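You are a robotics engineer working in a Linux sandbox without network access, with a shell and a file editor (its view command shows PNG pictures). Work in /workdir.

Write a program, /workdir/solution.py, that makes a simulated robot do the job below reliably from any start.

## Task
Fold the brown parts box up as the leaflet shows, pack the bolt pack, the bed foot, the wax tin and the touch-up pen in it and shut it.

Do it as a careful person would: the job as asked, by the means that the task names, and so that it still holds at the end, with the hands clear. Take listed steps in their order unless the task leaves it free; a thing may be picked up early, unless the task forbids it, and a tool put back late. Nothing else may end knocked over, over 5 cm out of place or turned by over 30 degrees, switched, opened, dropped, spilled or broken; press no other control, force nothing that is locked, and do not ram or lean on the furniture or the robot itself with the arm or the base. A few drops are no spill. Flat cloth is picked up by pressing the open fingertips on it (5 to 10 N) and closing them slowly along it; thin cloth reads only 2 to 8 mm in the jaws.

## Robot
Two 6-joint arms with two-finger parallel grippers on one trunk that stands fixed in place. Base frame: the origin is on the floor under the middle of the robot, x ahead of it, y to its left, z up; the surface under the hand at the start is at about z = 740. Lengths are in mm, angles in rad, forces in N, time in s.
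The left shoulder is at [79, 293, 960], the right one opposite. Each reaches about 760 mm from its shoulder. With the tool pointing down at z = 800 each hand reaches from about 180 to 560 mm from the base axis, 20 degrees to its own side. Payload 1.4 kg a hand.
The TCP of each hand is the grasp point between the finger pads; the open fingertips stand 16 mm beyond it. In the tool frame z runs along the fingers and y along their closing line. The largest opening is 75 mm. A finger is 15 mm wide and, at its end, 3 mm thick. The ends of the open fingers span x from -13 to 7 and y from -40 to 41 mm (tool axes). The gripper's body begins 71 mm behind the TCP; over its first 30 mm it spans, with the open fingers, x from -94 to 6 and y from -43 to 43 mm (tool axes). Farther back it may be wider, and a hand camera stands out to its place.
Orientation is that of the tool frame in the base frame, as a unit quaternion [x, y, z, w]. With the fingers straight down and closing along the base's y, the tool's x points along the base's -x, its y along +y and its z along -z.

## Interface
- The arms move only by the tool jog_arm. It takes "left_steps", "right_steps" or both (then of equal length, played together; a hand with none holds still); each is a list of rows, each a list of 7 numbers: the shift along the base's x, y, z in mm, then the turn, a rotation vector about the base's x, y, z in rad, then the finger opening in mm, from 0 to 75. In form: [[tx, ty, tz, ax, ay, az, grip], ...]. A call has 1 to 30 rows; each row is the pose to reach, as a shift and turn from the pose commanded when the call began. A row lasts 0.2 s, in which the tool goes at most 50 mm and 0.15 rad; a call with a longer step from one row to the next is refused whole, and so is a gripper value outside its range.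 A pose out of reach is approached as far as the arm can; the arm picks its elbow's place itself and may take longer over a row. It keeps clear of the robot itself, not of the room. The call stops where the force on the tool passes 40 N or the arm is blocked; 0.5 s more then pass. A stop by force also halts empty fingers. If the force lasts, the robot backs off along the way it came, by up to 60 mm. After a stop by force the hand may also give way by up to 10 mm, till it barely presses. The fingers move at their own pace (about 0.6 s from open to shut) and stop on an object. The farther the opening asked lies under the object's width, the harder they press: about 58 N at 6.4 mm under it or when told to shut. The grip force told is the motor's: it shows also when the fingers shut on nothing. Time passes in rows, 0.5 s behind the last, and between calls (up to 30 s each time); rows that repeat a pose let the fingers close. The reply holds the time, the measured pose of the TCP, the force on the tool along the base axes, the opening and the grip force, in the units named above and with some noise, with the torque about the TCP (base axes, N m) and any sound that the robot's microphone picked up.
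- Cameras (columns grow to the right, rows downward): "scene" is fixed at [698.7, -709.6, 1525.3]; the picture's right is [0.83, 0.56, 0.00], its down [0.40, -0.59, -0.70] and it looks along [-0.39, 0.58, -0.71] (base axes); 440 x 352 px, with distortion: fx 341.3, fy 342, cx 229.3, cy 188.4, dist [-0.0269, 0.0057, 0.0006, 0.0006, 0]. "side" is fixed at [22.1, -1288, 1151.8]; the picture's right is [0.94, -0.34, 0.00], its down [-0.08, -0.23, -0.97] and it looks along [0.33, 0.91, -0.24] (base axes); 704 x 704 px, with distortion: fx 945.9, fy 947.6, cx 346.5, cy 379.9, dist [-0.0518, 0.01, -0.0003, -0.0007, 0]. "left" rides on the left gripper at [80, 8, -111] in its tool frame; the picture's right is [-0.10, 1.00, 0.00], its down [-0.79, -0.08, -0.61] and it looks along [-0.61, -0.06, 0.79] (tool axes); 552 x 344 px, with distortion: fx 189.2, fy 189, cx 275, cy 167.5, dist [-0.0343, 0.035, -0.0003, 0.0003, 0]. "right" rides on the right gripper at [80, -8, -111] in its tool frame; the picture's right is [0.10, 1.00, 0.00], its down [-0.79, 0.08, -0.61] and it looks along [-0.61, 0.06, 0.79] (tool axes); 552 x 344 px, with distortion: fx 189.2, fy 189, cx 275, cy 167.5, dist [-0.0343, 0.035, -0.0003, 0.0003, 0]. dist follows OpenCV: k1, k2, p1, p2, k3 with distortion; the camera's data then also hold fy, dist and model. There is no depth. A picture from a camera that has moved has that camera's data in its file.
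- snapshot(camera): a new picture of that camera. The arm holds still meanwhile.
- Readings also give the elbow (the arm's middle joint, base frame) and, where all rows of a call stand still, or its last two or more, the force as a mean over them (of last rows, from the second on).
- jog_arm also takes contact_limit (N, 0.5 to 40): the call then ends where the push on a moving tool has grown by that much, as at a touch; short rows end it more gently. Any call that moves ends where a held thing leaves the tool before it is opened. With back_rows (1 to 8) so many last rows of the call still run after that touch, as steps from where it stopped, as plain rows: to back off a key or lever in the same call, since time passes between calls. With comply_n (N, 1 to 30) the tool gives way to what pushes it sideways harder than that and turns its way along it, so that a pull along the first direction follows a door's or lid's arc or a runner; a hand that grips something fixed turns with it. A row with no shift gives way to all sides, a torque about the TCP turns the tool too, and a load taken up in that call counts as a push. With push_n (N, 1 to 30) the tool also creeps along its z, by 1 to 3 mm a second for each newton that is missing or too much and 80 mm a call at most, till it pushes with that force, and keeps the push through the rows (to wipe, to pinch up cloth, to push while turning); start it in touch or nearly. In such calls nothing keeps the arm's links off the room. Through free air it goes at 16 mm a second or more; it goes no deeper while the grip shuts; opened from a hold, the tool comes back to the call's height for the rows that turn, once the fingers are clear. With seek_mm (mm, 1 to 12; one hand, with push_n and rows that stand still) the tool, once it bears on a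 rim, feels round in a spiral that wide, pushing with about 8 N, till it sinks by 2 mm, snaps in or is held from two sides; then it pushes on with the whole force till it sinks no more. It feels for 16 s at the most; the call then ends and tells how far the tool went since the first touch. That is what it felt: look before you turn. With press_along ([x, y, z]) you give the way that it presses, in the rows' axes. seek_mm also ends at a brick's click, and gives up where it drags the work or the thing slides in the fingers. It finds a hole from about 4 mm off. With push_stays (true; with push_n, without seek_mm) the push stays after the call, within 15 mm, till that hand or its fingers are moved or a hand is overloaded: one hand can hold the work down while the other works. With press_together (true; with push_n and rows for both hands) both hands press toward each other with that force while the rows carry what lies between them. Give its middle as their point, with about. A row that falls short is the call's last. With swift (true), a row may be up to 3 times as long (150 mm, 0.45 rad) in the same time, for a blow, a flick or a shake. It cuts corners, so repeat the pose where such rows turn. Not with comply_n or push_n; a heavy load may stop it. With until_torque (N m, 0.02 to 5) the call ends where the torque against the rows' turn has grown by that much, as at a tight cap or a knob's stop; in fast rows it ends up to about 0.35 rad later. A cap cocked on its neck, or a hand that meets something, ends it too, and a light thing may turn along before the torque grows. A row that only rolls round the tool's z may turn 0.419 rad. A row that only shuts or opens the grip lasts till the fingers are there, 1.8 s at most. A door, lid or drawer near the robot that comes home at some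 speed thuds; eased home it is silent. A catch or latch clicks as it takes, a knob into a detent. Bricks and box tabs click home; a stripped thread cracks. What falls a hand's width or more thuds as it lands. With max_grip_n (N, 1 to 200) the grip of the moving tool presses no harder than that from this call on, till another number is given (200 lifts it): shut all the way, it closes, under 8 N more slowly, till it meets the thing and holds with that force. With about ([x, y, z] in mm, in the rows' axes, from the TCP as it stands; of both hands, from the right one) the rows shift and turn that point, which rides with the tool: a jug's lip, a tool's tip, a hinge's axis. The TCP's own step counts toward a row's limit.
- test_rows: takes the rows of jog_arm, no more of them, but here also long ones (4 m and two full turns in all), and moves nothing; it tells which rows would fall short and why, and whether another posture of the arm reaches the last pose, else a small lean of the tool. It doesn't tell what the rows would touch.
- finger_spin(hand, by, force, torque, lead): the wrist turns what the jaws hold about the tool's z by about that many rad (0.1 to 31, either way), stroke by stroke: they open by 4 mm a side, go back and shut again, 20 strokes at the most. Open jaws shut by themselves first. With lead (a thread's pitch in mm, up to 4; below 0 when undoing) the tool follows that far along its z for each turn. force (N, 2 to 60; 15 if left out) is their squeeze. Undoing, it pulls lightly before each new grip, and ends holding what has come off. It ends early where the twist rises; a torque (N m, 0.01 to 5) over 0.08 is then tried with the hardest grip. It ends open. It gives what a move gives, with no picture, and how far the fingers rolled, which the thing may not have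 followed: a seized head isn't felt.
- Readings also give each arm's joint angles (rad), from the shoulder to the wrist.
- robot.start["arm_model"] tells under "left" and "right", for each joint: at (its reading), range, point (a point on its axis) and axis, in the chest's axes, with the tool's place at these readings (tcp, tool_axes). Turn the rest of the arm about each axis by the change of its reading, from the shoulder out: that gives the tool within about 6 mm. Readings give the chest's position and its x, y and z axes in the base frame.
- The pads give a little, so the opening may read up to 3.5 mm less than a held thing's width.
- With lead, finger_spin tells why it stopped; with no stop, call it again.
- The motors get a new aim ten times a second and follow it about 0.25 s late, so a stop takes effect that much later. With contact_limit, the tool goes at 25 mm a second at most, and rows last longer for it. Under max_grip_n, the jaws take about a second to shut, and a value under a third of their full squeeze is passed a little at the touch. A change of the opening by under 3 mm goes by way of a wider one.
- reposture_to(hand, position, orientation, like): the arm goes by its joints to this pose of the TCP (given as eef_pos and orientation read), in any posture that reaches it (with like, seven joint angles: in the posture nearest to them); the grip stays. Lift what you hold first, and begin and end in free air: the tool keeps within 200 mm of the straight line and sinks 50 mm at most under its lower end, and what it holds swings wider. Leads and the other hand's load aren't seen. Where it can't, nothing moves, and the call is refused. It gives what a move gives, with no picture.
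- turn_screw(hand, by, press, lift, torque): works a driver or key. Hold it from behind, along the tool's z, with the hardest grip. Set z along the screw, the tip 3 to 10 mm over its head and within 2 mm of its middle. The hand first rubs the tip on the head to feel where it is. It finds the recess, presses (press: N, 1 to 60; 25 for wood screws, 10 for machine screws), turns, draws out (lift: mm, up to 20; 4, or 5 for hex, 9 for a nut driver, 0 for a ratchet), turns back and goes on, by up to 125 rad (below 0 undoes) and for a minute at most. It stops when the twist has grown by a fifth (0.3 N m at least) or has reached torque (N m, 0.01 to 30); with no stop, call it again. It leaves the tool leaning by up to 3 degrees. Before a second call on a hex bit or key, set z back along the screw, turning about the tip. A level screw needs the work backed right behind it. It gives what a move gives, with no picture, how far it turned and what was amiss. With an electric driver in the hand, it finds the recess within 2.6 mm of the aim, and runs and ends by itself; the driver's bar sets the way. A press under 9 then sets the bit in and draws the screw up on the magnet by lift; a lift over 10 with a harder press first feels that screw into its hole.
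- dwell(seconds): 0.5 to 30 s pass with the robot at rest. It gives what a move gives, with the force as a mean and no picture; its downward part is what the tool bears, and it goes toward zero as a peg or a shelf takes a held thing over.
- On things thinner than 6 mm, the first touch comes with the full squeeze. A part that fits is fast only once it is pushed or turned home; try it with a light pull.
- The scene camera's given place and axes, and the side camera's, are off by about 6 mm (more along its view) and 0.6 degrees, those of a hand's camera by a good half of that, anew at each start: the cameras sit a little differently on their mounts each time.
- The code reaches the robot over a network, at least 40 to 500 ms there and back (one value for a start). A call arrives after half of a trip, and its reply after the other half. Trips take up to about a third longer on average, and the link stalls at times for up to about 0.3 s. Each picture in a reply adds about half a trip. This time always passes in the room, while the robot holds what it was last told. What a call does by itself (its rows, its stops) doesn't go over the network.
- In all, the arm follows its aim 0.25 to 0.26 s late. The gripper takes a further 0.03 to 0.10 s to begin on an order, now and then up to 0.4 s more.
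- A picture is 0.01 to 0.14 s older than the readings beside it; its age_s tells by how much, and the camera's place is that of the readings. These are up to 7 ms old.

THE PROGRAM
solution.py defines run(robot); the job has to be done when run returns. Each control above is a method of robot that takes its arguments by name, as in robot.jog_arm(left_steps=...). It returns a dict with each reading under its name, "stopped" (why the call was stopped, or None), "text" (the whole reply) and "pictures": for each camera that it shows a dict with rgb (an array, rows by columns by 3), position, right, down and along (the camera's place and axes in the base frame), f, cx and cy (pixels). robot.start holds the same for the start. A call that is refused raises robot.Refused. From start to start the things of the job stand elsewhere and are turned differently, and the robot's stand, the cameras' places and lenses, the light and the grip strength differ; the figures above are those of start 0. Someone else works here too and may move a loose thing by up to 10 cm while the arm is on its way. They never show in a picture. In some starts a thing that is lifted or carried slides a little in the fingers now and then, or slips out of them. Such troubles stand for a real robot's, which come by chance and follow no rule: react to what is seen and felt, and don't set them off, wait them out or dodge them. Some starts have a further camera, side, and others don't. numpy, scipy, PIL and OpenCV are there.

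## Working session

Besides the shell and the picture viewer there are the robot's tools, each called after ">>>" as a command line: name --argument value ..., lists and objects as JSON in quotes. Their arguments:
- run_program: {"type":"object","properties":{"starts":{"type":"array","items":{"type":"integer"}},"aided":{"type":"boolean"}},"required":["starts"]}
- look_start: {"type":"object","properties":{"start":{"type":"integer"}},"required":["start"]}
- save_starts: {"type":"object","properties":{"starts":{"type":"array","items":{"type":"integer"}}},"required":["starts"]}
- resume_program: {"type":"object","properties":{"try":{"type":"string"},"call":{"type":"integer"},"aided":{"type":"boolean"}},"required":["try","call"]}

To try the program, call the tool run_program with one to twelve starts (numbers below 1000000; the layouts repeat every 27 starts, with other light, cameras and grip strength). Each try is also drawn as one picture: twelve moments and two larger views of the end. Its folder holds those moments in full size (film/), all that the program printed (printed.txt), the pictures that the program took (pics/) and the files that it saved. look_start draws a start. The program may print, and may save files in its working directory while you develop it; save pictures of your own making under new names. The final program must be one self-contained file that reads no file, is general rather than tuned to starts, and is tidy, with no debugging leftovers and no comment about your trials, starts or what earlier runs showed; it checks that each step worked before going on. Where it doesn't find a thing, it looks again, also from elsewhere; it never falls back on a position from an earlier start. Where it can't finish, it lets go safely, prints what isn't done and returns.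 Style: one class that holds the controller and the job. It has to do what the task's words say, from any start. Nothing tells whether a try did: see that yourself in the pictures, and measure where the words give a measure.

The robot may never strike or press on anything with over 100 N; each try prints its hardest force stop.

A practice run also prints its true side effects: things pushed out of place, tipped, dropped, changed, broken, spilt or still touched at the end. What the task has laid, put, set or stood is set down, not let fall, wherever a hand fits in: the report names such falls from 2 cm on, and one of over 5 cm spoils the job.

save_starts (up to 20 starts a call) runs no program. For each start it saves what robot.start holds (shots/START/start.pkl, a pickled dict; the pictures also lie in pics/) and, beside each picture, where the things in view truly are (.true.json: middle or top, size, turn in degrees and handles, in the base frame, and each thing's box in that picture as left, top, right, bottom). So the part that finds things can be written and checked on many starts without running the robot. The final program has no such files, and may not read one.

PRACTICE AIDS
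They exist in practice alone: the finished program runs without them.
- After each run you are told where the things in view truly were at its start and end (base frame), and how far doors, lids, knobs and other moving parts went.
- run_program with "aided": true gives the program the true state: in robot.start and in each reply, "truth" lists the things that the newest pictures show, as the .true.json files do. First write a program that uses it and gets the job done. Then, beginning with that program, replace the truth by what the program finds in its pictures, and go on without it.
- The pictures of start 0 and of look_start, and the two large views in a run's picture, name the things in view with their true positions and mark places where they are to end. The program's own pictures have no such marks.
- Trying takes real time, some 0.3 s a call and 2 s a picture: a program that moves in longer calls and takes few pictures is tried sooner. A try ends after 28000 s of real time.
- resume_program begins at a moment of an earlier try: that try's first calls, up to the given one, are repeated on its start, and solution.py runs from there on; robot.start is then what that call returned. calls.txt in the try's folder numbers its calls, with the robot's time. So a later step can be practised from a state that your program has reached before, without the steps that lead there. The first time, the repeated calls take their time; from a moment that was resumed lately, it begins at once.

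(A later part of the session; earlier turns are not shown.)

```bash
cd /workdir && cat src/base.py src/core.py
```

```text
import os
os.environ["OMP_NUM_THREADS"] = os.environ["OPENBLAS_NUM_THREADS"] = "1"
import re
from contextlib import contextmanager, suppress
from copy import copy
from itertools import islice, product, takewhile

import numpy as np
import cv2
from scipy.spatial.transform import Rotation as Rot
from scipy.optimize import least_squares

HANDS = ("left", "right")
X, Y, Z = np.eye(3)
DOWN = np.diag([-1.0, 1.0, -1.0])
TABLE = 740.0
PRESS = 18.0  # N that pin the card to the table
SET = 0.59  # the share of a bend that a crease keeps
HOLD = 20.0  # s for which a crease is held bent so that it sets
CREASE, EAR = 340.0, 100.0  # N mm that bend a long crease, and that of an ear
TURNS = sorted(((a, b, c, np.linalg.norm([a, b, c / 3])) for a, b, c in
                product(range(-48, 49, 12), range(-48, 49, 12), range(-180, 180, 20))), key=lambda turn: turn[3])


def unit(v):
    v = np.asarray(v, float)
    return v / np.linalg.norm(v, axis=-1, keepdims=True)


def rotv(v):
    """Matrix of a rotation vector."""
    return cv2.Rodrigues(np.asarray(v, float))[0]


def rot(axis, degrees):
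    return rotv(np.asarray(axis, float) * np.radians(degrees))


def logr(R):
    return Rot.from_matrix(R).as_rotvec()


def frame(R=np.eye(3), p=(0, 0, 0)):
    T = np.eye(4)
    T[:3, :3], T[:3, 3] = R, p
    return T


def inv(T):
    return frame(T[:3, :3].T, -T[:3, :3].T @ T[:3, 3])


def apply(T, P):
    return np.asarray(P, float) @ T[:3, :3].T + T[:3, 3]


def about(point, axis, degrees):
    R = rot(axis, degrees)
    return frame(R, np.asarray(point, float) - R @ point)


def blend(A, B, s):
    return frame(rotv(s * logr(B[:3, :3] @ A[:3, :3].T)) @ A[:3, :3], (1 - s) * A[:3, 3] + s * B[:3, 3])


def wrap(a):
    return (a + np.pi) % (2 * np.pi) - np.pi


def sind(a):
    return np.sin(np.radians(a))


def cosd(a):
    return np.cos(np.radians(a))


def tool(z, x, at, point=(0, 0, 16)):
    """Tool pose with the fingers along z, the camera towards x and a point of the tool at a place."""
    z = unit(z)
    x = unit(np.asarray(x, float) - z * (z @ x))
    R = np.c_[x, np.cross(z, x), z]
    return frame(R, np.asarray(at, float) - R @ point)


def tip_at(R, place):
    return frame(R, place - 16 * R[:, 2])


def proper(T):
    """The same tool pose with right-handed axes; the gripper is its own mirror image."""
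    return T if np.linalg.det(T) > 0 else T * (1, -1, 1, 1)


def shifted(T, by):
    return frame(p=by) @ T


def level(T):
    """Only that part of a move which slides along the table."""
    return frame(rotv(logr(T[:3, :3]) * Z), T[:3, 3] * (1, 1, 0))


def withdrawn(T, by):
    return shifted(T, -by * T[:3, 2])


def twisted(T, twist):
    """T shifted (mm) and turned (degrees) about its own origin, along the base's axes."""
    return frame(rotv(np.radians(twist[3:6])) @ T[:3, :3], T[:3, 3] + twist[:3])


def twist_to(A, B):
    return np.r_[B[:3, 3] - A[:3, 3], np.degrees(logr(B[:3, :3] @ A[:3, :3].T))]


def hand_balls(opening):
    """Spheres (x, y, z, radius) that fill the gripper and its camera, in the tool's frame."""
    finger = [(3, 2, 13, 3), (-5, 2, 13, 3), (2, 3, 3, 4), (-12, 3, 3, 4), (1, 4, -9, 5), (-11, 4, -9, 5),
              (-22, 4, -9, 5), (0, 6, -22, 7), (-16, 6, -22, 7), (-31, 6, -22, 7), (-3, 9, -37, 10),
              (-22, 9, -37, 10), (-42, 9, -37, 10), (-6, 13, -56, 14), (-32, 13, -56, 14),
              (-58, 13, -56, 14), (-83, 13, -61, 14)]
    balls = [(x, s * (y + opening / 2), z, r) for s in (1, -1) for x, y, z, r in finger]
    balls += [(x, y, -76, 17) for x in (-8, -44, -80) for y in (-30, 0, 30)]
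    balls += [(-44, 0, z, 31) for z in (-105, -135, -165, -190)]
    balls += [(-82, 0, -97, 18), (10, 0, -122, 10), (35, 0, -122, 10), (60, 0, -122, 12), (88, 0, -120, 25)]
    return np.array(balls, float)


class Arm:
    """Kinematics, springiness and bulk of one arm, in the base frame."""
    USED = [0, 1, 3, 4, 5, 6]
    LEVEL = np.array([0, 0, np.pi / 2, 0, np.pi / 2, 0])
    STIFF = np.array([80, 80, 80, 10, 10, 10]) * 1e3

    def __init__(self, model, chest):
        self.q0 = np.array(model["at"])[self.USED]
        self.range = np.array(model["range"])[self.USED]
        self.point = np.array(model["point"])[self.USED] + chest
        self.axis = unit(np.array(model["axis"])[self.USED])
        axes = Rot.from_matrix(np.array(model["tool_axes"]).T).as_matrix()
        self.tool0 = frame(axes, np.array(model["tcp"]) + chest)
        self.point, self.axis, self.tool0 = self.chain(self.LEVEL)
        self.q0 = self.LEVEL
        self.point[4, 2] = self.point[5, 2]

    def chain(self, q):
        """Joint points, joint axes and the tool's pose at these joint angles."""
        R, t, points, axes = np.eye(3), np.zeros(3), [], []
        for p, a, d in zip(self.point, self.axis, q - self.q0):
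            points.append(R @ p + t)
            axes.append(R @ a)
            R = R @ rotv(a * d)
            t = points[-1] - R @ p
        return np.array(points), np.array(axes), frame(R, t) @ self.tool0

    def jacobian(self, q, point):
        points, axes, _ = self.chain(q)
        return np.vstack([np.cross(axes, point - points).T, axes.T])

    def solve(self, T):
        """Joint angles for a pose, and the least room (rad) that they leave to the joints' ends."""
        P, A, T = self.point, self.axis, proper(T)
        w = apply(T @ inv(self.tool0), P[4]) - P[0]
        azimuth = np.arctan2(w[1], w[0])
        M = rotv(-azimuth * Z) @ T[:3, :3] @ self.tool0[:3, :3].T
        pitch, swing = np.arctan2(-M[2, 0], M[0, 0]), np.arcsin(np.clip(M[1, 0], -1, 1))
        roll = np.arctan2(-M[1, 2], M[1, 1])
        link = P[4, 0] - P[3, 0]
        out = np.hypot(w[0], w[1]) - link * np.cos(pitch) - (P[1, 0] - P[0, 0])
        up = w[2] + P[0, 2] - P[1, 2] + link * np.sin(pitch)
        a, b, c = P[2, 2] - P[1, 2], np.linalg.norm(P[3] - P[2]), np.hypot(out, up)
        cosine = (c * c - a * a - b * b) / (2 * a * b)
        bend = np.arccos(np.clip(cosine, -1, 1))
        q2 = np.arctan2(out, up) - np.arctan2(b * np.sin(bend), a + b * np.cos(bend))
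        q3 = bend + np.arctan2(P[3, 2] - P[2, 2], P[3, 0] - P[2, 0])
        q = np.array([azimuth * A[0, 2], q2, q3, wrap(pitch - q2 - q3 + np.pi / 2),
                      np.pi / 2 + swing * A[4, 2], roll * A[5, 0]])
        room = min(np.min(q - self.range[:, 0]), np.min(self.range[:, 1] - q), (a + b - c) / 100)
        return q, room

    def loaded(self, T, point, force, moment=(0, 0, 0)):
        """The pose to command so that the tool rests at T while a point of it pushes (N) and twists (N mm)."""
        q = self.solve(T)[0]
        J = self.jacobian(q, apply(T, point))
        return self.chain(q + J.T @ np.r_[force, moment] / self.STIFF)[2] @ inv(self.chain(q)[2]) @ T

    def flaws(self, T):
        """The twist of the tool for one spread of each flaw: joint zeros, sag, the arm's seat, the tool's seat."""
        T = proper(T)
        q = self.solve(T)[0]
        P, A, _ = self.chain(q)
        J = self.jacobian(q, T[:3, 3]) * np.repeat([np.pi / 180, 1], 3)[:, None]
        sag = [np.cross(A[j], (P[j + 1:5] - P[j]).sum(0))[2] / 1000 for j in (1, 2, 3)]
        seat = np.kron(np.diag([1.5, 0.3]), T[:3, :3])
        return np.c_[J * (1.2, 1.2, 1.2, 2.5, 2.5, 2.5), J[:, 1:4] * sag, 4 * np.eye(6, 3), seat]

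    def balls(self, T, opening):
        """Spheres (x, y, z, radius) that fill the arm and its hand at a pose."""
        P, A, _ = self.chain(self.solve(T)[0])
        hand = hand_balls(opening)
        links = [[*(P[1] + s * (P[2] - P[1])), 42] for s in np.linspace(0.6, 1, 3)]
        links += [[*(P[2] + s * (P[3] - P[2])), 42] for s in np.linspace(0.15, 1, 7)]
        links += [[*(P[4] + 66 * A[4] * self.axis[4, 2]), 47]]
        return np.vstack([np.c_[apply(T, hand[:, :3]), hand[:, 3]], links])


def gap(a, b):
    """Clearance between two sets of spheres."""
    return np.min(np.linalg.norm(a[:, None, :3] - b[None, :, :3], axis=2) - a[:, None, 3] - b[None, :, 3])


def other_hand(h):
    return HANDS[h == "left"]


class Failed(Exception):
    """A step did not work."""


class Cramped(Failed):
    """The hands have no room for a step."""


class Unfinished(Exception):
    """A step did not work however often it was tried."""


class Job:
    """The controller and the job."""
    FLAWS = {"left": slice(0, 18), "right": slice(18, 36), "scene": slice(36, 42), "side": slice(42, 48)}

    def __init__(self, robot):
        self.robot, self.reply = robot, robot.start
        self.arm = {h: Arm(robot.start["arm_model"][h], np.array([0, 0, 960.0])) for h in HANDS}
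        self.aim = {h: self.read(h) for h in HANDS}
        self.grip = dict.fromkeys(HANDS, 75.0)
        self.fixed = [camera for camera in ("scene", "side") if camera in robot.start["pictures"]]
        self.flaws, self.flaws_known = np.zeros(48), np.eye(48)
        self.mount, self.trim = {}, {}
        for h in HANDS:
            view = View(robot.start["pictures"][h])
            self.mount[h] = camera_mount(view, inv(self.read(h)) @ view.pose, self.opening(h))
        self.box, self.angles = None, dict.fromkeys(PANELS, 0.0)
        self.leaflet, self.edge, self.wall = None, 0, np.inf
        self.items, self.packed, self.carried, self.white = {}, [], {}, {}
        self.seen, self.poses, self.locked = dict(self.angles), {}, False
        self.clicks = self.attempt = 0

    # Readings

    def note(self, reply):
        self.reply = reply
        self.clicks += reply["text"].count("click")

    def wait(self, seconds):
        self.note(self.robot.dwell(seconds=seconds))

    def read(self, h):
        return frame(Rot.from_quat(self.reply[h + "_orientation"]).as_matrix(), self.reply[h + "_eef_pos"])

    def opening(self, h):
        return self.reply[h + "_opening"]

    def corrected(self, h, T, sign=1):
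        """The true pose that goes with a reading, or with sign -1 the reading that goes with a true pose."""
        return twisted(proper(T), sign * (self.arm[h].flaws(T) @ self.flaws[self.FLAWS[h]] + self.trim.get(h, 0)))

    def at(self, h):
        return self.corrected(h, self.read(h))

    def maps(self, box=None, **angles):
        return fold(self.box if box is None else box, {**self.angles, **angles})

    @contextmanager
    def supposing(self, box, **angles):
        """Plan for a while as if the box lay otherwise."""
        before = self.box, self.angles
        self.box, self.angles = box, {**self.angles, **angles}
        try:
            yield
        finally:
            self.box, self.angles = before

    # Seeing

    def look(self, *cameras):
        views = []
        for camera in cameras:
            view = View(self.robot.snapshot(camera=camera)["pictures"][camera])
            view.camera, view.white = camera, self.white.get(camera)
            if camera in HANDS:
                view.tool = self.read(camera)
                view.flaws = self.arm[camera].flaws(view.tool)
            else:
                view.tool = view.pose
                view.flaws = np.kron(np.eye(2), view.pose[:3, :3]) * (5, 5, 10, 0.5, 0.5, 0.5)
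            view.pose = self.camera_pose(view, self.flaws)
            for h in HANDS:
                if h == camera:
                    view.hide_fingers(self.mount[h], self.opening(h))
                else:
                    view.hide_balls(self.arm[h].balls(self.at(h), self.opening(h)))
            views.append(view)
        return views

    def camera_pose(self, view, flaws, play=0):
        pose = twisted(view.tool, view.flaws @ flaws[self.FLAWS[view.camera]] + play)
        return pose @ self.mount.get(view.camera, np.eye(4))

    def fit(self, views, shift=8, turn=3, lift=0, learn=False, **loose):
        """Fit the box to pictures; the arguments tell how far its place and each crease's angle may be off.

        Gives the share of the edge points in sight that were found.
        """
        names, box, angles = list(loose), self.box, dict(self.angles)
        spread = np.r_[shift, shift, lift + 0.3, lift / 3 + 0.1, lift / 2 + 0.1, turn, list(loose.values())]
        start, stops = [angles[name] for name in names], [STOPS.get(name, 150) for name in names]
        own = 48 + len(spread)
        play = [np.repeat([0.8, 0.15], 3) * (1 if view.camera in HANDS else 0.1) for view in views]
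        prior = np.eye(own + 6 * len(views))
        prior[:48, :48] = self.flaws_known
        x = np.zeros(len(prior))

        def state(x):
            step = x[48:own] * spread
            return twisted(box, step[:6]), {**angles, **dict(zip(names, np.minimum(start + step[6:], stops)))}

        def camera(x, i):
            return self.camera_pose(views[i], self.flaws + x[:48], x[own + 6 * i:own + 6 * i + 6] * play[i])
        steps = 0.01 * np.eye(len(x))
        rim = placed(fold(*state(x)), RIM_PANEL, RIM)
        doubt = np.sqrt(sum((((placed(fold(*state(steps[k])), RIM_PANEL, RIM) - rim) * 100) ** 2).sum(1)
                            for k in range(48, own)) + (100 if learn else 9))
        for share in (2, 1.5, 1.1, 0.8, 0.5, 0.3, 0.2, 0.1, 0.1):
            maps = fold(*state(x))
            varied = {k: fold(*state(x + steps[k])) for k in range(48, own)}
            rows, misses, weights, scales = [], [], [], []
            for i, view in enumerate(views):
                pose = camera(x, i)
                index, flat, found, normals, weight = card_edges(view, pose, maps, np.maximum(share * doubt, 3))
                points = placed(maps, RIM_PANEL[index], flat)
                pixels = view.project(points, pose)
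                J = np.zeros((len(index), len(x)))
                for k, other in varied.items():
                    J[:, k] = ((view.project(placed(other, RIM_PANEL[index], flat), pose) - pixels) * normals).sum(1)
                for k in [*range(48)[self.FLAWS[view.camera]], *range(own + 6 * i, own + 6 * i + 6)]:
                    J[:, k] = ((view.project(points, camera(x + steps[k], i)) - pixels) * normals).sum(1)
                pixel = np.linalg.norm(points - pose[:3, 3], axis=1) / view.focal[0]
                noise = np.hypot(0.7, 0.6 / pixel)
                rows.append(100 * J / noise[:, None])
                misses.append(((found - pixels) * normals).sum(1) / noise)
                scales.append(np.maximum(share * doubt[index] / pixel / noise / 5, 0.8))
                weights.append(np.maximum(weight, 0))
            J, miss, weight, scale = map(np.concatenate, (rows, misses, weights, scales))
            step = np.zeros(len(x))
            for widen in (4, 2, 1, 1, 1):
                trust = weight ** 2 / (1 + ((miss - J @ step) / (widen * scale)) ** 2) ** 2 / scale
                known = prior + J.T @ (trust[:, None] * J)
                step = np.linalg.solve(known, J.T @ (trust * miss) - prior @ x)
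            x += step
        self.box, self.angles = state(x)
        for i, view in enumerate(views):
            view.pose = camera(x, i)
        if learn:
            self.flaws, self.flaws_known = self.flaws + x[:48], np.linalg.inv(np.linalg.inv(known)[:48, :48])
        return np.sum((weight > 0) & (abs(miss - J @ step) < 2)) / (len(miss) + 5)

    # Moving

    def move(self, paths, grip=None, speed=20, spin=0.1, hold=0):
        """Lead each hand through its list of true poses, all lists in step."""
        paths = {h: [self.corrected(h, T, -1) for T in np.reshape(paths.get(h, []), (-1, 4, 4))] or [self.aim[h]]
                 for h in HANDS}
        grips = {h: np.atleast_1d((grip or {}).get(h, self.grip[h])) for h in paths}
        rows, last = [], {h: self.aim[h] for h in paths}
        for k in range(max(map(len, paths.values()))):
            goal = {h: path[min(k, len(path) - 1)] for h, path in paths.items()}
            self.grip.update({h: float(grips[h][min(k, len(grips[h]) - 1)]) for h in paths})
            ways = [np.linalg.norm(twist_to(last[h], goal[h]).reshape(2, 3), axis=1) for h in paths]
            count = int(np.max(np.array(ways) / (speed, np.degrees(spin)))) + 1
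            rows += [{h: (blend(last[h], goal[h], (i + 1) / count), self.grip[h]) for h in paths} for i in range(count)]
            last = goal
        rows += rows[-1:] * hold
        while rows:
            batch = rows[:30]
            steps = {h + "_steps": [self.row(h, *row[h]) for row in batch] for h in paths}
            try:
                self.note(self.robot.jog_arm(**steps))
            except self.robot.Refused as refusal:
                raise Failed(f"a move was refused: {refusal}") from refusal
            for h in paths:
                short = self.reply["stopped"] or h + " hand out of reach" in self.reply["text"]
                self.aim[h] = self.read(h) if short else batch[-1][h][0]
            if not self.reply["stopped"]:
                rows = rows[30:]
            elif "left the tool" not in self.reply["text"]:
                raise Failed("a hand met something")
            elif self.carried:
                raise Failed("an item slipped from the fingers")
            else:
                played = re.search(r"row (\d+)", self.reply["text"])
                rows = rows[max(int(played[1]) - 1, 1) if played else len(batch):]

    def row(self, h, T, grip):
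        twist = twist_to(self.aim[h], T)
        return [*map(float, twist[:3]), *map(float, np.radians(twist[3:])), grip]

    def fingers(self, h, opening):
        self.move({h: []}, {h: opening})
        return self.opening(h)

    def settle(self, h, goal, within=1.5, tries=3):
        """Work the friction's lag out of a hand that is in free air."""
        for _ in range(tries):
            miss = twist_to(self.at(h), proper(goal))
            if np.linalg.norm(miss[:3]) < within or np.linalg.norm(miss[:3]) > 15:
                break
            self.move({h: twisted(self.corrected(h, self.aim[h]), 0.8 * miss)}, speed=3)

    def enter(self, h, goal, last):
        """Go to a pose along the fingers, and work the lag out before the last stretch."""
        self.move({h: withdrawn(goal, last)}, speed=12)
        self.settle(h, withdrawn(goal, last), 2.5)
        self.move({h: shifted(self.corrected(h, self.aim[h]), last * goal[:3, 2])}, speed=10)

    def leaflet_gap(self, balls):
        beyond = abs(apply(inv(self.leaflet), balls[:, :3]) - (0, 149, -50)) - (210, 149, 50)
        return np.min(box_distance(beyond) - balls[:, 3]) - 18

    def clearance(self, balls, but=None):
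        """How much farther than they need to be some spheres are from all that must not be touched."""
        rooms = [stand_gap(balls) - 8, self.wall - 35 - np.max(balls[:, 1] + balls[:, 3])]
        if self.leaflet is not None:
            rooms.append(self.leaflet_gap(balls))
        low = balls[balls[:, 2] - balls[:, 3] < TABLE + 50]
        if len(low):
            rooms += [gap(low, item_balls(name, T)) for name, T in self.items.items() if name != but]
        return min(rooms)

    def room(self, h, T, opening, maps, other):
        """How much more clearance than it needs a hand's arm has at a pose, with what it carries."""
        reach = self.arm[h].solve(T)[1]
        if reach < 0.05:
            return 300 * (reach - 0.05)
        balls = self.arm[h].balls(T, opening)
        if h in self.carried:
            balls = np.vstack([balls, item_balls(self.carried[h][0], T @ self.carried[h][1])])
        rooms = [self.clearance(balls) - 5, np.min(balls[:, 2] - balls[:, 3]) - TABLE - 10, gap(balls, other) - 30]
        if maps:
            near = balls[balls[:, 2] - balls[:, 3] < placed(maps, RIM_PANEL, RIM)[:, 2].max() + 30]
            rooms += [panel_gap(near, maps[name], name).min() - 14 for name in PANELS if len(near)]
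        return min(rooms)

    def travel(self, h, goal, opening=None, maps=None):
        """Take a hand through free air to a pose, by a way that is clear of everything known."""
        arm, o = self.arm[h], other_hand(h)
        self.trim.pop(h, None)
        opening = self.grip[h] if opening is None else opening
        other = np.vstack([self.arm[o].balls(T, self.opening(o)) for T in (self.at(o), self.aim[o])])
        maps, wide = maps or (None if self.box is None else self.maps()), max(opening, self.opening(h))
        ends = [self.corrected(h, self.aim[h]), proper(goal)]
        (first, _), (last, reach) = (arm.solve(T) for T in ends)
        if reach < 0.005:
            raise Cramped(f"the {h} hand cannot reach far enough")
        slack = [min(0, self.room(h, T, wide, maps, other)) - 1 for T in ends]

        def poses(vias):
            stops = [first, *vias, last]
            return [arm.chain(a + (b - a) * s)[2] for a, b in zip(stops, stops[1:])
                    for s in np.linspace(0, 1, int(abs(b - a).max() / 0.06) + 2)[1:]]

        def clear(path):
            for T in path[len(path) // 2::4] + path:
                allowed = min([0] + [s for s, end in zip(slack, ends) if np.linalg.norm(twist_to(T, end)) < 35])
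                if self.room(h, T, wide, maps, other) < allowed:
                    return False
            return True

        def ways():
            yield []
            chance = np.random.default_rng(0)
            for size in np.linspace(30, 260, 700):
                vias, swing = [], chance.choice([0, 0, 0.5, 1])
                for share in sorted(chance.choice([0, 0.3, 0.5, 0.7, 1], chance.integers(1, 4), replace=False)):
                    T = arm.chain(first + share * (last - first) - swing * size / 300 * np.eye(6)[1])[2]
                    wander = chance.normal(size=6) * size * (0.4, 0.4, 0.3, 0.1, 0.1, 0.1) * (1 - swing / 2)
                    vias.append(arm.solve(twisted(shifted(T, (1 - swing) * size * (0.6 * Z - 0.3 * T[:3, 2])), wander)))
                if all(reach > 0.05 for _, reach in vias):
                    yield [q for q, _ in vias]
        for vias in ways():
            path = poses(vias)
            if clear(path):
                self.move({h: path[:-1] + [goal]}, {h: opening}, speed=30 if self.carried else 45, spin=0.14)
                if np.linalg.norm(twist_to(self.at(h), ends[1])) > 30:
                    raise Failed(f"the {h} hand fell short")
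                return
        raise Cramped(f"the {h} hand found no clear way")
```

```bash
cd /workdir && cat src/s1_find.py src/s4_pack.py
```

```text
    # Finding things

    @property
    def front_hand(self):
        """The hand on the side of the box's front wall."""
        return HANDS[int(np.linalg.det(self.box) > 0)]

    @property
    def lid_hand(self):
        return other_hand(self.front_hand)

    def search_box(self, views, guess, turns):
        """Match the box's outline, turned from a guess by these angles, with what is card-coloured on the table."""
        cell = 5
        grid, scores = table_grid(cell), 0
        for view in views:
            warmth, seen = seen_at(view, view.traits[..., 0] - (view.white[0] - view.white[2]), grid)
            votes, matches = seen * np.where(warmth > 0.28, 1.0, -1.0), []
            for turn in turns:
                shape, maps = np.zeros((165, 165), np.uint8), self.maps(about(guess[:3, 3], Z, turn) @ guess)
                for name, (_, _, _, outline) in PANELS.items():
                    ways = apply(maps[name], np.c_[outline, 0 * outline[:, 0]]) - view.pose[:3, 3]
                    shadow = view.pose[:3, 3] + ways * (TABLE - view.pose[2, 3]) / np.minimum(ways[:, 2:], -20)
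                    corners = (shadow - guess[:3, 3])[:, 1::-1] / cell + 82
                    cv2.fillConvexPoly(shape, (16 * corners).astype(np.int32), 1, shift=4)
                pattern = 2.0 * shape - cv2.dilate(shape, np.ones((11, 11), np.uint8))
                matches.append(cv2.filter2D(votes.astype(np.float32), -1, pattern, borderType=cv2.BORDER_CONSTANT))
            scores = scores + np.array(matches)
        turn, *place = np.unravel_index(scores.argmax(), scores.shape)
        return frame(rot(Z, turns[turn]) @ guess[:3, :3], grid[tuple(place)])

    def gaze(self, h, lean, camera, target, distance=170):
        """A pose to look at a place on the table from; y counts towards the hand's own side."""
        own = (1, 1 if h == "left" else -1, 1)
        return tool(np.multiply([*lean, -1], own), np.multiply([*camera, 0], own),
                    np.multiply([*target, TABLE], own), (-10, 0, distance))

    def rest(self, h, clear_of=(), only_if_needed=False, via=None):
        """Take a hand to a place from which it overlooks the box, clear of some poses of the other hand."""
        o, maps = other_hand(h), self.box is not None and self.maps()
        other = np.vstack([self.arm[o].balls(T, 75) for T in (self.at(o), *clear_of)])
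        if only_if_needed and self.room(h, self.at(h), self.opening(h), maps, other + (0, 0, 0, 22)) > 0:
            return
        places = [self.gaze(h, *place) for place in (
            ((0.15, -0.5), (-1, 1), (400, 130), 250), ((0.15, -0.5), (-1, 0), (400, 130), 250),
            ((0.1, -0.4), (-1, 0.3), (340, 200), 250), ((0.3, -0.3), (-1, 0), (340, 230), 290),
            ((0.1, -0.4), (-1, 0), (340, 260), 230), ((0.2, -0.1), (-1, 0), (290, 300), 270),
            ((0.1, -0.1), (-1, -0.3), (250, 350), 200), ((0.6, -0.2), (-1, 0), (430, 250), 380))]
        rooms = [min(self.room(h, T, 75, maps, other), 25) for T in places]
        for index in np.argsort(np.negative(rooms), kind="stable")[:3]:
            for opening in (75, self.grip[h]):
                with suppress(Cramped):
                    self.travel(h, places[index], opening, via)
                    return opening == 75 or self.fingers(h, 75)
        if gap(self.arm[h].balls(self.at(h), self.opening(h)), other) < 35:
            raise Cramped(f"the {h} hand found no place to wait")

    def rest_both(self):
        for h in sorted(HANDS, key=lambda h: abs(self.at(h)[1, 3])):
            with suppress(Failed):
                self.rest(h)

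    def survey(self):
        """Find everything, and learn from pictures of the blank how far the arms and cameras are off."""
        views = self.look(*self.fixed, *HANDS)
        self.find_bounds(views)
        self.rest_both()
        for h in HANDS:
            for pose in (((0, -0.8), (0, 1), (380, -20)), ((0.6, -0.6), (0.5, 1), (500, 20)),
                         ((0.1, -0.1), (-1, 0.3), (370, 110)), ((0.7, -0.2), (-1, -0.6), (460, 90))):
                with suppress(Cramped):
                    self.travel(h, self.gaze(h, *pose))
                views += self.look(h)
            self.rest(h)
        views += self.look(*self.fixed, *HANDS)
        self.find_bounds(views)
        box = self.search_box(views, frame(p=TABLE * Z), range(0, 360, 4))
        self.box = box if box[0, 0] > 0 else box * (-1, 1, 1, 1)
        self.fit(views, learn=True)
        self.find_bounds(views)
        self.leaflet = find_leaflet(views)
        for name in SHAPES:
            T, _ = best_sighting(views, name)
            if T is not None:
                self.items[name] = T

    def find_bounds(self, views):
        for camera in {view.camera for view in views}:
            self.white[camera] = table_colour([view for view in views if view.camera == camera])
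        for view in views:
            view.white = self.white[view.camera]
        self.edge, self.wall = table_bounds(views)

    def agreement(self, views, **angles):
        """How many more of the box's edge points are found than missed, if its creases stand at these angles."""
        maps = self.maps(**angles)
        return sum(card_edges(view, view.pose, maps, np.full(len(RIM), 4))[4].sum() for view in views)

    def looseness(self, names=()):
        """How far each crease that can still move may be off; the named ones have just been worked on."""
        loose = {**{name: 4 for name, angle in self.angles.items() if abs(angle) > 3}, **dict.fromkeys(names, 12)}
        return {name: spread for name, spread in loose.items() if not (self.locked and name in TRAY)}

    def update(self, views, names=(), lift=0):
        """Fit the box to pictures, trying all angles for the named creases. Gives the share of its edges found."""
        before = self.box, self.angles
        share, changed = self.fit(views, lift=lift, **self.looseness(names)), False
        for name in names:
            scores = {angle: self.agreement(views, **{name: angle}) for angle in range(-16, 121, 8)}
            angle = max(scores, key=scores.get)
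            if scores[angle] > self.agreement(views) + 8:
                self.angles[name], changed = angle, True
        if changed:
            share = self.fit(views, lift=lift, **self.looseness(names))
        if share < 0.6 or min(self.angles.values()) < -35:
            self.box, self.angles = before
            return min(share, 0.5)
        return share

    def glance(self, *names, lift=0):
        return self.update(self.look(*self.fixed, *HANDS), names, lift)

    def observe(self, *names):
        """Look at the box afresh; the named creases may have moved by much. If it is not there, search for it."""
        box, angles = self.box, self.angles
        if self.glance(*names) < 0.7:
            self.let_go()
            self.rest_both()
            views, found = self.look(*self.fixed, *HANDS), []
            leaning = [dict(angles, back=back, lid=lid) for back, lid in ((35, 15), (35, 45), (60, 50))]
            for shape in [angles, self.seen] + leaning * ("lid" in names):
                self.angles = dict(shape)
                for guess in (box, self.search_box(views, box, range(-60, 61, 4))):
                    with self.supposing(guess):
                        found.append((self.update(views, names), self.box, self.angles))
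            _, self.box, self.angles = max(found, key=lambda state: state[0])
        self.seen = dict(self.angles)

    def confirm(self, h):
        """Just before a hand touches the box, see that it is still there, and trim the hand's aim by what is seen."""
        views, box, ahead = self.look(h), self.box, (0, 0, 60)
        with self.supposing(box):
            share = self.fit(views, 5, 1, 2, **self.looseness())
            miss = apply(box @ inv(self.box) @ views[0].pose @ inv(self.mount[h]), ahead) - apply(self.at(h), ahead)
        self.pr('con',h[0],f'{share:.2f}',fmt(miss))
        if share > 0.6 and np.linalg.norm(miss) < 14:
            self.trim[h] = self.trim.get(h, 0) + np.r_[miss, 0, 0, 0]
        elif self.glance() < 0.6 or np.linalg.norm(twist_to(self.at(h), self.box @ inv(box) @ self.at(h))) > 6:
            raise Failed("the box is no longer where it was")

    def near_box(self, T):
        return (abs(apply(inv(self.box), T[:3, 3])[:2]) < (90, 95)).all()

    def sight(self, name, views):
        """Note where an item is, if these pictures show it. Gives how well it was seen."""
        T, weight = best_sighting(views, name, TABLE, self.items.get(name))
        if T is not None and self.near_box(T):
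            T, weight = best_sighting(views, name, TABLE + 3, T)
        if T is not None:
            self.items[name] = T
        return weight

    def find_item(self, name):
        """Look for an item, first from where the hands are and then all over the table."""
        if self.sight(name, self.look(*self.fixed, *HANDS)):
            return
        left_first = name in self.items and self.items[name][1, 3] > 0
        for h in HANDS[::1 if left_first else -1]:
            for place in (((0.1, 0), (-0.3, -1), (400, 300), 190), ((0.8, 0), (0, -1), (620, 280), 220),
                          ((0.5, -0.4), (0, 1), (520, 60), 240), ((0, -0.2), (-1, 0), (330, 60), 240)):
                try:
                    self.approach(h, self.gaze(h, *place), 75)
                except Failed:
                    continue
                if self.sight(name, self.look(h, *self.fixed)):
                    return
            self.rest(h)
        self.items.pop(name, None)
        raise Failed(f"the {name} is nowhere to be seen")

    def approach(self, h, goal, opening, then=()):
        """Take a hand to a pose, once the other hand is out of the way of that and of the poses that follow."""
        self.rest(other_hand(h), [goal, *then], only_if_needed=True)
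        try:
            self.travel(h, goal, opening)
        except Cramped:
            self.rest(h)
            self.fingers(h, opening)
            self.travel(h, goal, opening)

    # The things to pack

    def grasps(self, name, start, goals):
        """The best hand and grasp (in the item's frame) to take an item to one of some poses, and that pose."""
        maps, options = self.maps(), []

        def margin(h, T, spread):
            opening = min(BREADTH[name] + spread, 75)
            tips = self.arm[h].balls(T, opening)
            least = min(self.margin(h, withdrawn(T, by), opening, maps, -Z) for by in (0, 75 if self.near_box(T) else 45))
            return min(least, 12, 12 + self.clearance(tips[tips[:, 3] <= 5], name) * 3)
        for h, turn, lean, tilt in product(HANDS, range(0, 360, SYMMETRY[name]), (0, -10, -20, -28, 10), (0, 10, -10)):
            grasp = frame(rot(Z, turn)) @ tool((sind(lean), sind(tilt), -cosd(lean)), X,
                                               (0, 0, 10 + abs(tilt) * BREADTH[name] / 150), (-2, 0, 9))
            if self.arm[h].solve(start @ grasp)[1] > 0.07:
                options.append((abs(lean) / 5 + abs(tilt) / 2, h, grasp))
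        best = (-np.inf,)
        for cost, h, grasp in sorted(options, key=lambda option: option[0]):
            taking = margin(h, start @ grasp, 22) if 12 - cost > best[0] else -1
            for goal in goals:
                if taking >= 0 and taking - cost > best[0] and self.arm[h].solve(goal @ grasp)[1] > 0.07:
                    least = min(taking, margin(h, goal @ grasp, 8))
                    if least >= 0 and least - cost > best[0]:
                        best = least - cost, h, grasp, goal
        return best[1:]

    def close_look(self, name, h):
        """Look at an item from just above it. Gives how it lies now, as a move from where it was thought to be."""
        before = self.items[name]
        if not self.sight(name, self.look(h)):
            raise Failed(f"the {name} is no longer where it was")
        turned = [self.items[name] @ frame(rot(Z, turn)) for turn in range(0, 360, 1 if name == TIN else SYMMETRY[name])]
        self.items[name] = min(turned, key=lambda T: abs(twist_to(before, T)[5]))
        change = twist_to(before, self.items[name])
        self.pr('close',name,fmt(change[[0,1,5]]),self.terr(name))
        if np.linalg.norm(change) > 35:
            raise Failed(f"the {name} has moved")

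    def carry(self, name, h, grasp, goal):
        """Pick an item up and set it down at a pose."""
        def above(T):
            return withdrawn(T @ grasp, 75 if self.near_box(T) else 45)

        def set_down(T):
            self.travel(h, above(T))
            self.enter(h, shifted(T @ grasp, 8 * Z), 20)
            self.move({h: shifted(self.corrected(h, self.aim[h]), -9 * Z)}, speed=4)
            self.items[name], held = T, self.opening(h) > BREADTH[name] - 12
            del self.carried[h]
            self.fingers(h, BREADTH[name] + 8)
            self.move({h: withdrawn(self.corrected(h, self.aim[h]), 25)}, speed=8)
            self.move({h: above(T)})
            if not held:
                raise Failed(f"the {name} slipped from the fingers")
        self.approach(h, above(self.items[name]), 75, [above(goal)])
        self.close_look(name, h)
        start = self.items[name]
        self.move({h: above(start)}, {h: min(BREADTH[name] + 22, 75)})
        self.enter(h, start @ grasp, 26)
        self.settle(h, start @ grasp, 2, 2)
        self.move({h: []}, {h: 0}, hold=1)
        self.dbg('grasp',h)
        if not -12 < self.opening(h) - BREADTH[name] < 6:
            raise Failed(f"the fingers missed the {name}")
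        self.carried[h] = name, inv(grasp)
        del self.items[name]
        try:
            self.move({h: above(start)}, speed=12)
            set_down(goal)
        except Failed:
            if h in self.carried and self.opening(h) > BREADTH[name] - 12:
                set_down(start)
            raise
        finally:
            self.carried.pop(h, None)

    def draw_near(self, name):
        """Draw an item towards the shoulder with a fingertip pressed on it."""
        place = self.items[name][:3, 3] + SHAPES[name][:, 2].max() * Z
        h = HANDS[int(place[1] < 0)]
        outward = (place - self.arm[h].point[0]) * (1, 1, 0)
        length, maps = np.clip(np.linalg.norm(outward) - 510, 50, 220), self.maps()

        def room(way):
            balls = np.vstack([item_balls(name, shifted(self.items[name], s * way)) for s in (0.33, 0.67, 1)])
            return min(40, self.clearance(balls, name), *(panel_gap(balls, maps[n], n).min() - 20 for n in PANELS))
        way = max((-share * length * rot(Z, turn) @ unit(outward) for share in (1, 0.7)
                   for turn in (0, 15, -15, 30, -30, 45, -45)), key=room)
        R = self.stance(h, tool(unit(outward) * 0.8 - Z, np.cross(Z, outward), place)[:3, :3], lambda R: (
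            (withdrawn(tip_at(R, place + by), back), 0, maps, -5 * Z, ()) for by in (0, way) for back in (0, 50)),
            alone=True)
        self.approach(h, withdrawn(tip_at(R, place), 50), 75)
        self.close_look(name, h)
        place[:2] = self.items[name][:2, 3]
        self.move({h: withdrawn(tip_at(R, place), 40)}, {h: 0}, hold=2)
        self.move({h: tip_at(R, place + 12 * Z)})
        self.settle(h, tip_at(R, place + 12 * Z), 2)
        self.move({h: [tip_at(R, place)] + [self.arm[h].loaded(tip_at(R, place + s * way), (0, 0, 16), -4 * Z + (s > 0) * unit(way))
                                            for s in np.linspace(0, 1, 12)]}, speed=8)
        self.dbg('drawn',h)
        self.move({h: [shifted(self.at(h), 15 * Z), withdrawn(shifted(self.at(h), 15 * Z), 40)]}, {h: [0, 75]})

    def blank_gap(self, name, T):
        """How much farther than it needs to be an item is from where the blank will be slid to and worked on."""
        poses, balls = list(self.poses.values()), item_balls(name, T)
        swept = [(blend(a, b, s), 14) for a, b in zip([self.box, *poses], poses) for s in (0.2, 0.4, 0.6, 0.8)]
        return min(panel_gap(balls, box, panel).min() - need for box, need in swept + [(box, 32) for box in poses]
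                   for panel in PANELS)

    def free_places(self, name):
        """The poses on the table in which an item is out of everything's way, the handiest first."""
        spots = table_grid(30).reshape(-1, 3)
        spots = spots[(spots[:, 0] > self.edge + 65) & (spots[:, 1] > self.wall - 1220)]
        reach = np.linalg.norm(abs(spots[:, :2]) - self.arm["left"].point[0, :2], axis=1)
        cost = np.linalg.norm(spots - self.items[name][:3, 3], axis=1) + 2 * np.maximum(reach - 450, 0)
        for spot in spots[[i for i in np.argsort(cost) if 200 < reach[i] < 580]]:
            ball = np.array([[*spot, 35]])
            if self.clearance(ball, name) > 25 and all(panel_gap(ball, self.box, panel) > 15 for panel in PANELS):
                turned = (frame(rot(Z, turn), spot) for turn in range(0, 360, 45))
                yield from (T for T in turned if self.blank_gap(name, T) > 8 and self.clearance(item_balls(name, T), name) > 25)

    def take_to(self, name, goals):
        """Move an item to one of some poses. If need be, it is first drawn nearer or laid down another way round."""
        for _ in range(4):
            self.find_item(name)
            start = self.items[name]
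            self.pr('item',name,fmt(self.items[name][:2,3]),self.terr(name))
            if plan := self.grasps(name, start, goals):
                return self.carry(name, *plan)
            stops = islice((T for T in islice(self.free_places(name), 400) if self.grasps(name, T, goals)), 30)
            if plan := self.grasps(name, start, [start]) and self.grasps(name, start, list(stops)):
                self.carry(name, *plan)
            else:
                self.draw_near(name)
        raise Failed(f"the {name} cannot be grasped")

    def is_inside(self, name):
        corners = apply(inv(self.box) @ self.items[name], SHAPES[name])
        return (abs(corners[:, :2] - (0, 4)) < (83, 86)).all()

    def pack(self, name):
        """Set an item down at its place in the tray, and see that it lies there."""
        self.observe()
        self.find_item(name)
        if not self.is_inside(name):
            x, y, turn = LAYOUT[name]
            place = proper(self.box @ frame(rot(Z, turn), (x, y, 3)))
            self.take_to(name, [place @ frame(rot(Z, turn)) for turn in range(0, 360, SYMMETRY[name])])
            self.move({}, dict.fromkeys(HANDS, 75))
            self.find_item(name)
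        self.pr('packed',name,fmt(apply(inv(self.box),self.items[name][:3,3])),self.terr(name))
        if self.is_inside(name):
            self.packed.append(name)

    def put_aside(self, name):
        self.find_item(name)
        if self.blank_gap(name, self.items[name]) <= 0:
            self.take_to(name, list(islice(self.free_places(name), 64)))
            self.find_item(name)

    def clear_table(self):
        """Put aside the items that lie where the blank will be slid to and worked on."""
        for name in SHAPES:
            self.achieve(f"finding the {name}", lambda: name in self.items, Job.find_item, name)
        for name in SHAPES:
            self.achieve(f"putting the {name} aside",
                         lambda: name in self.items and self.blank_gap(name, self.items[name]) > 0, Job.put_aside, name)
```

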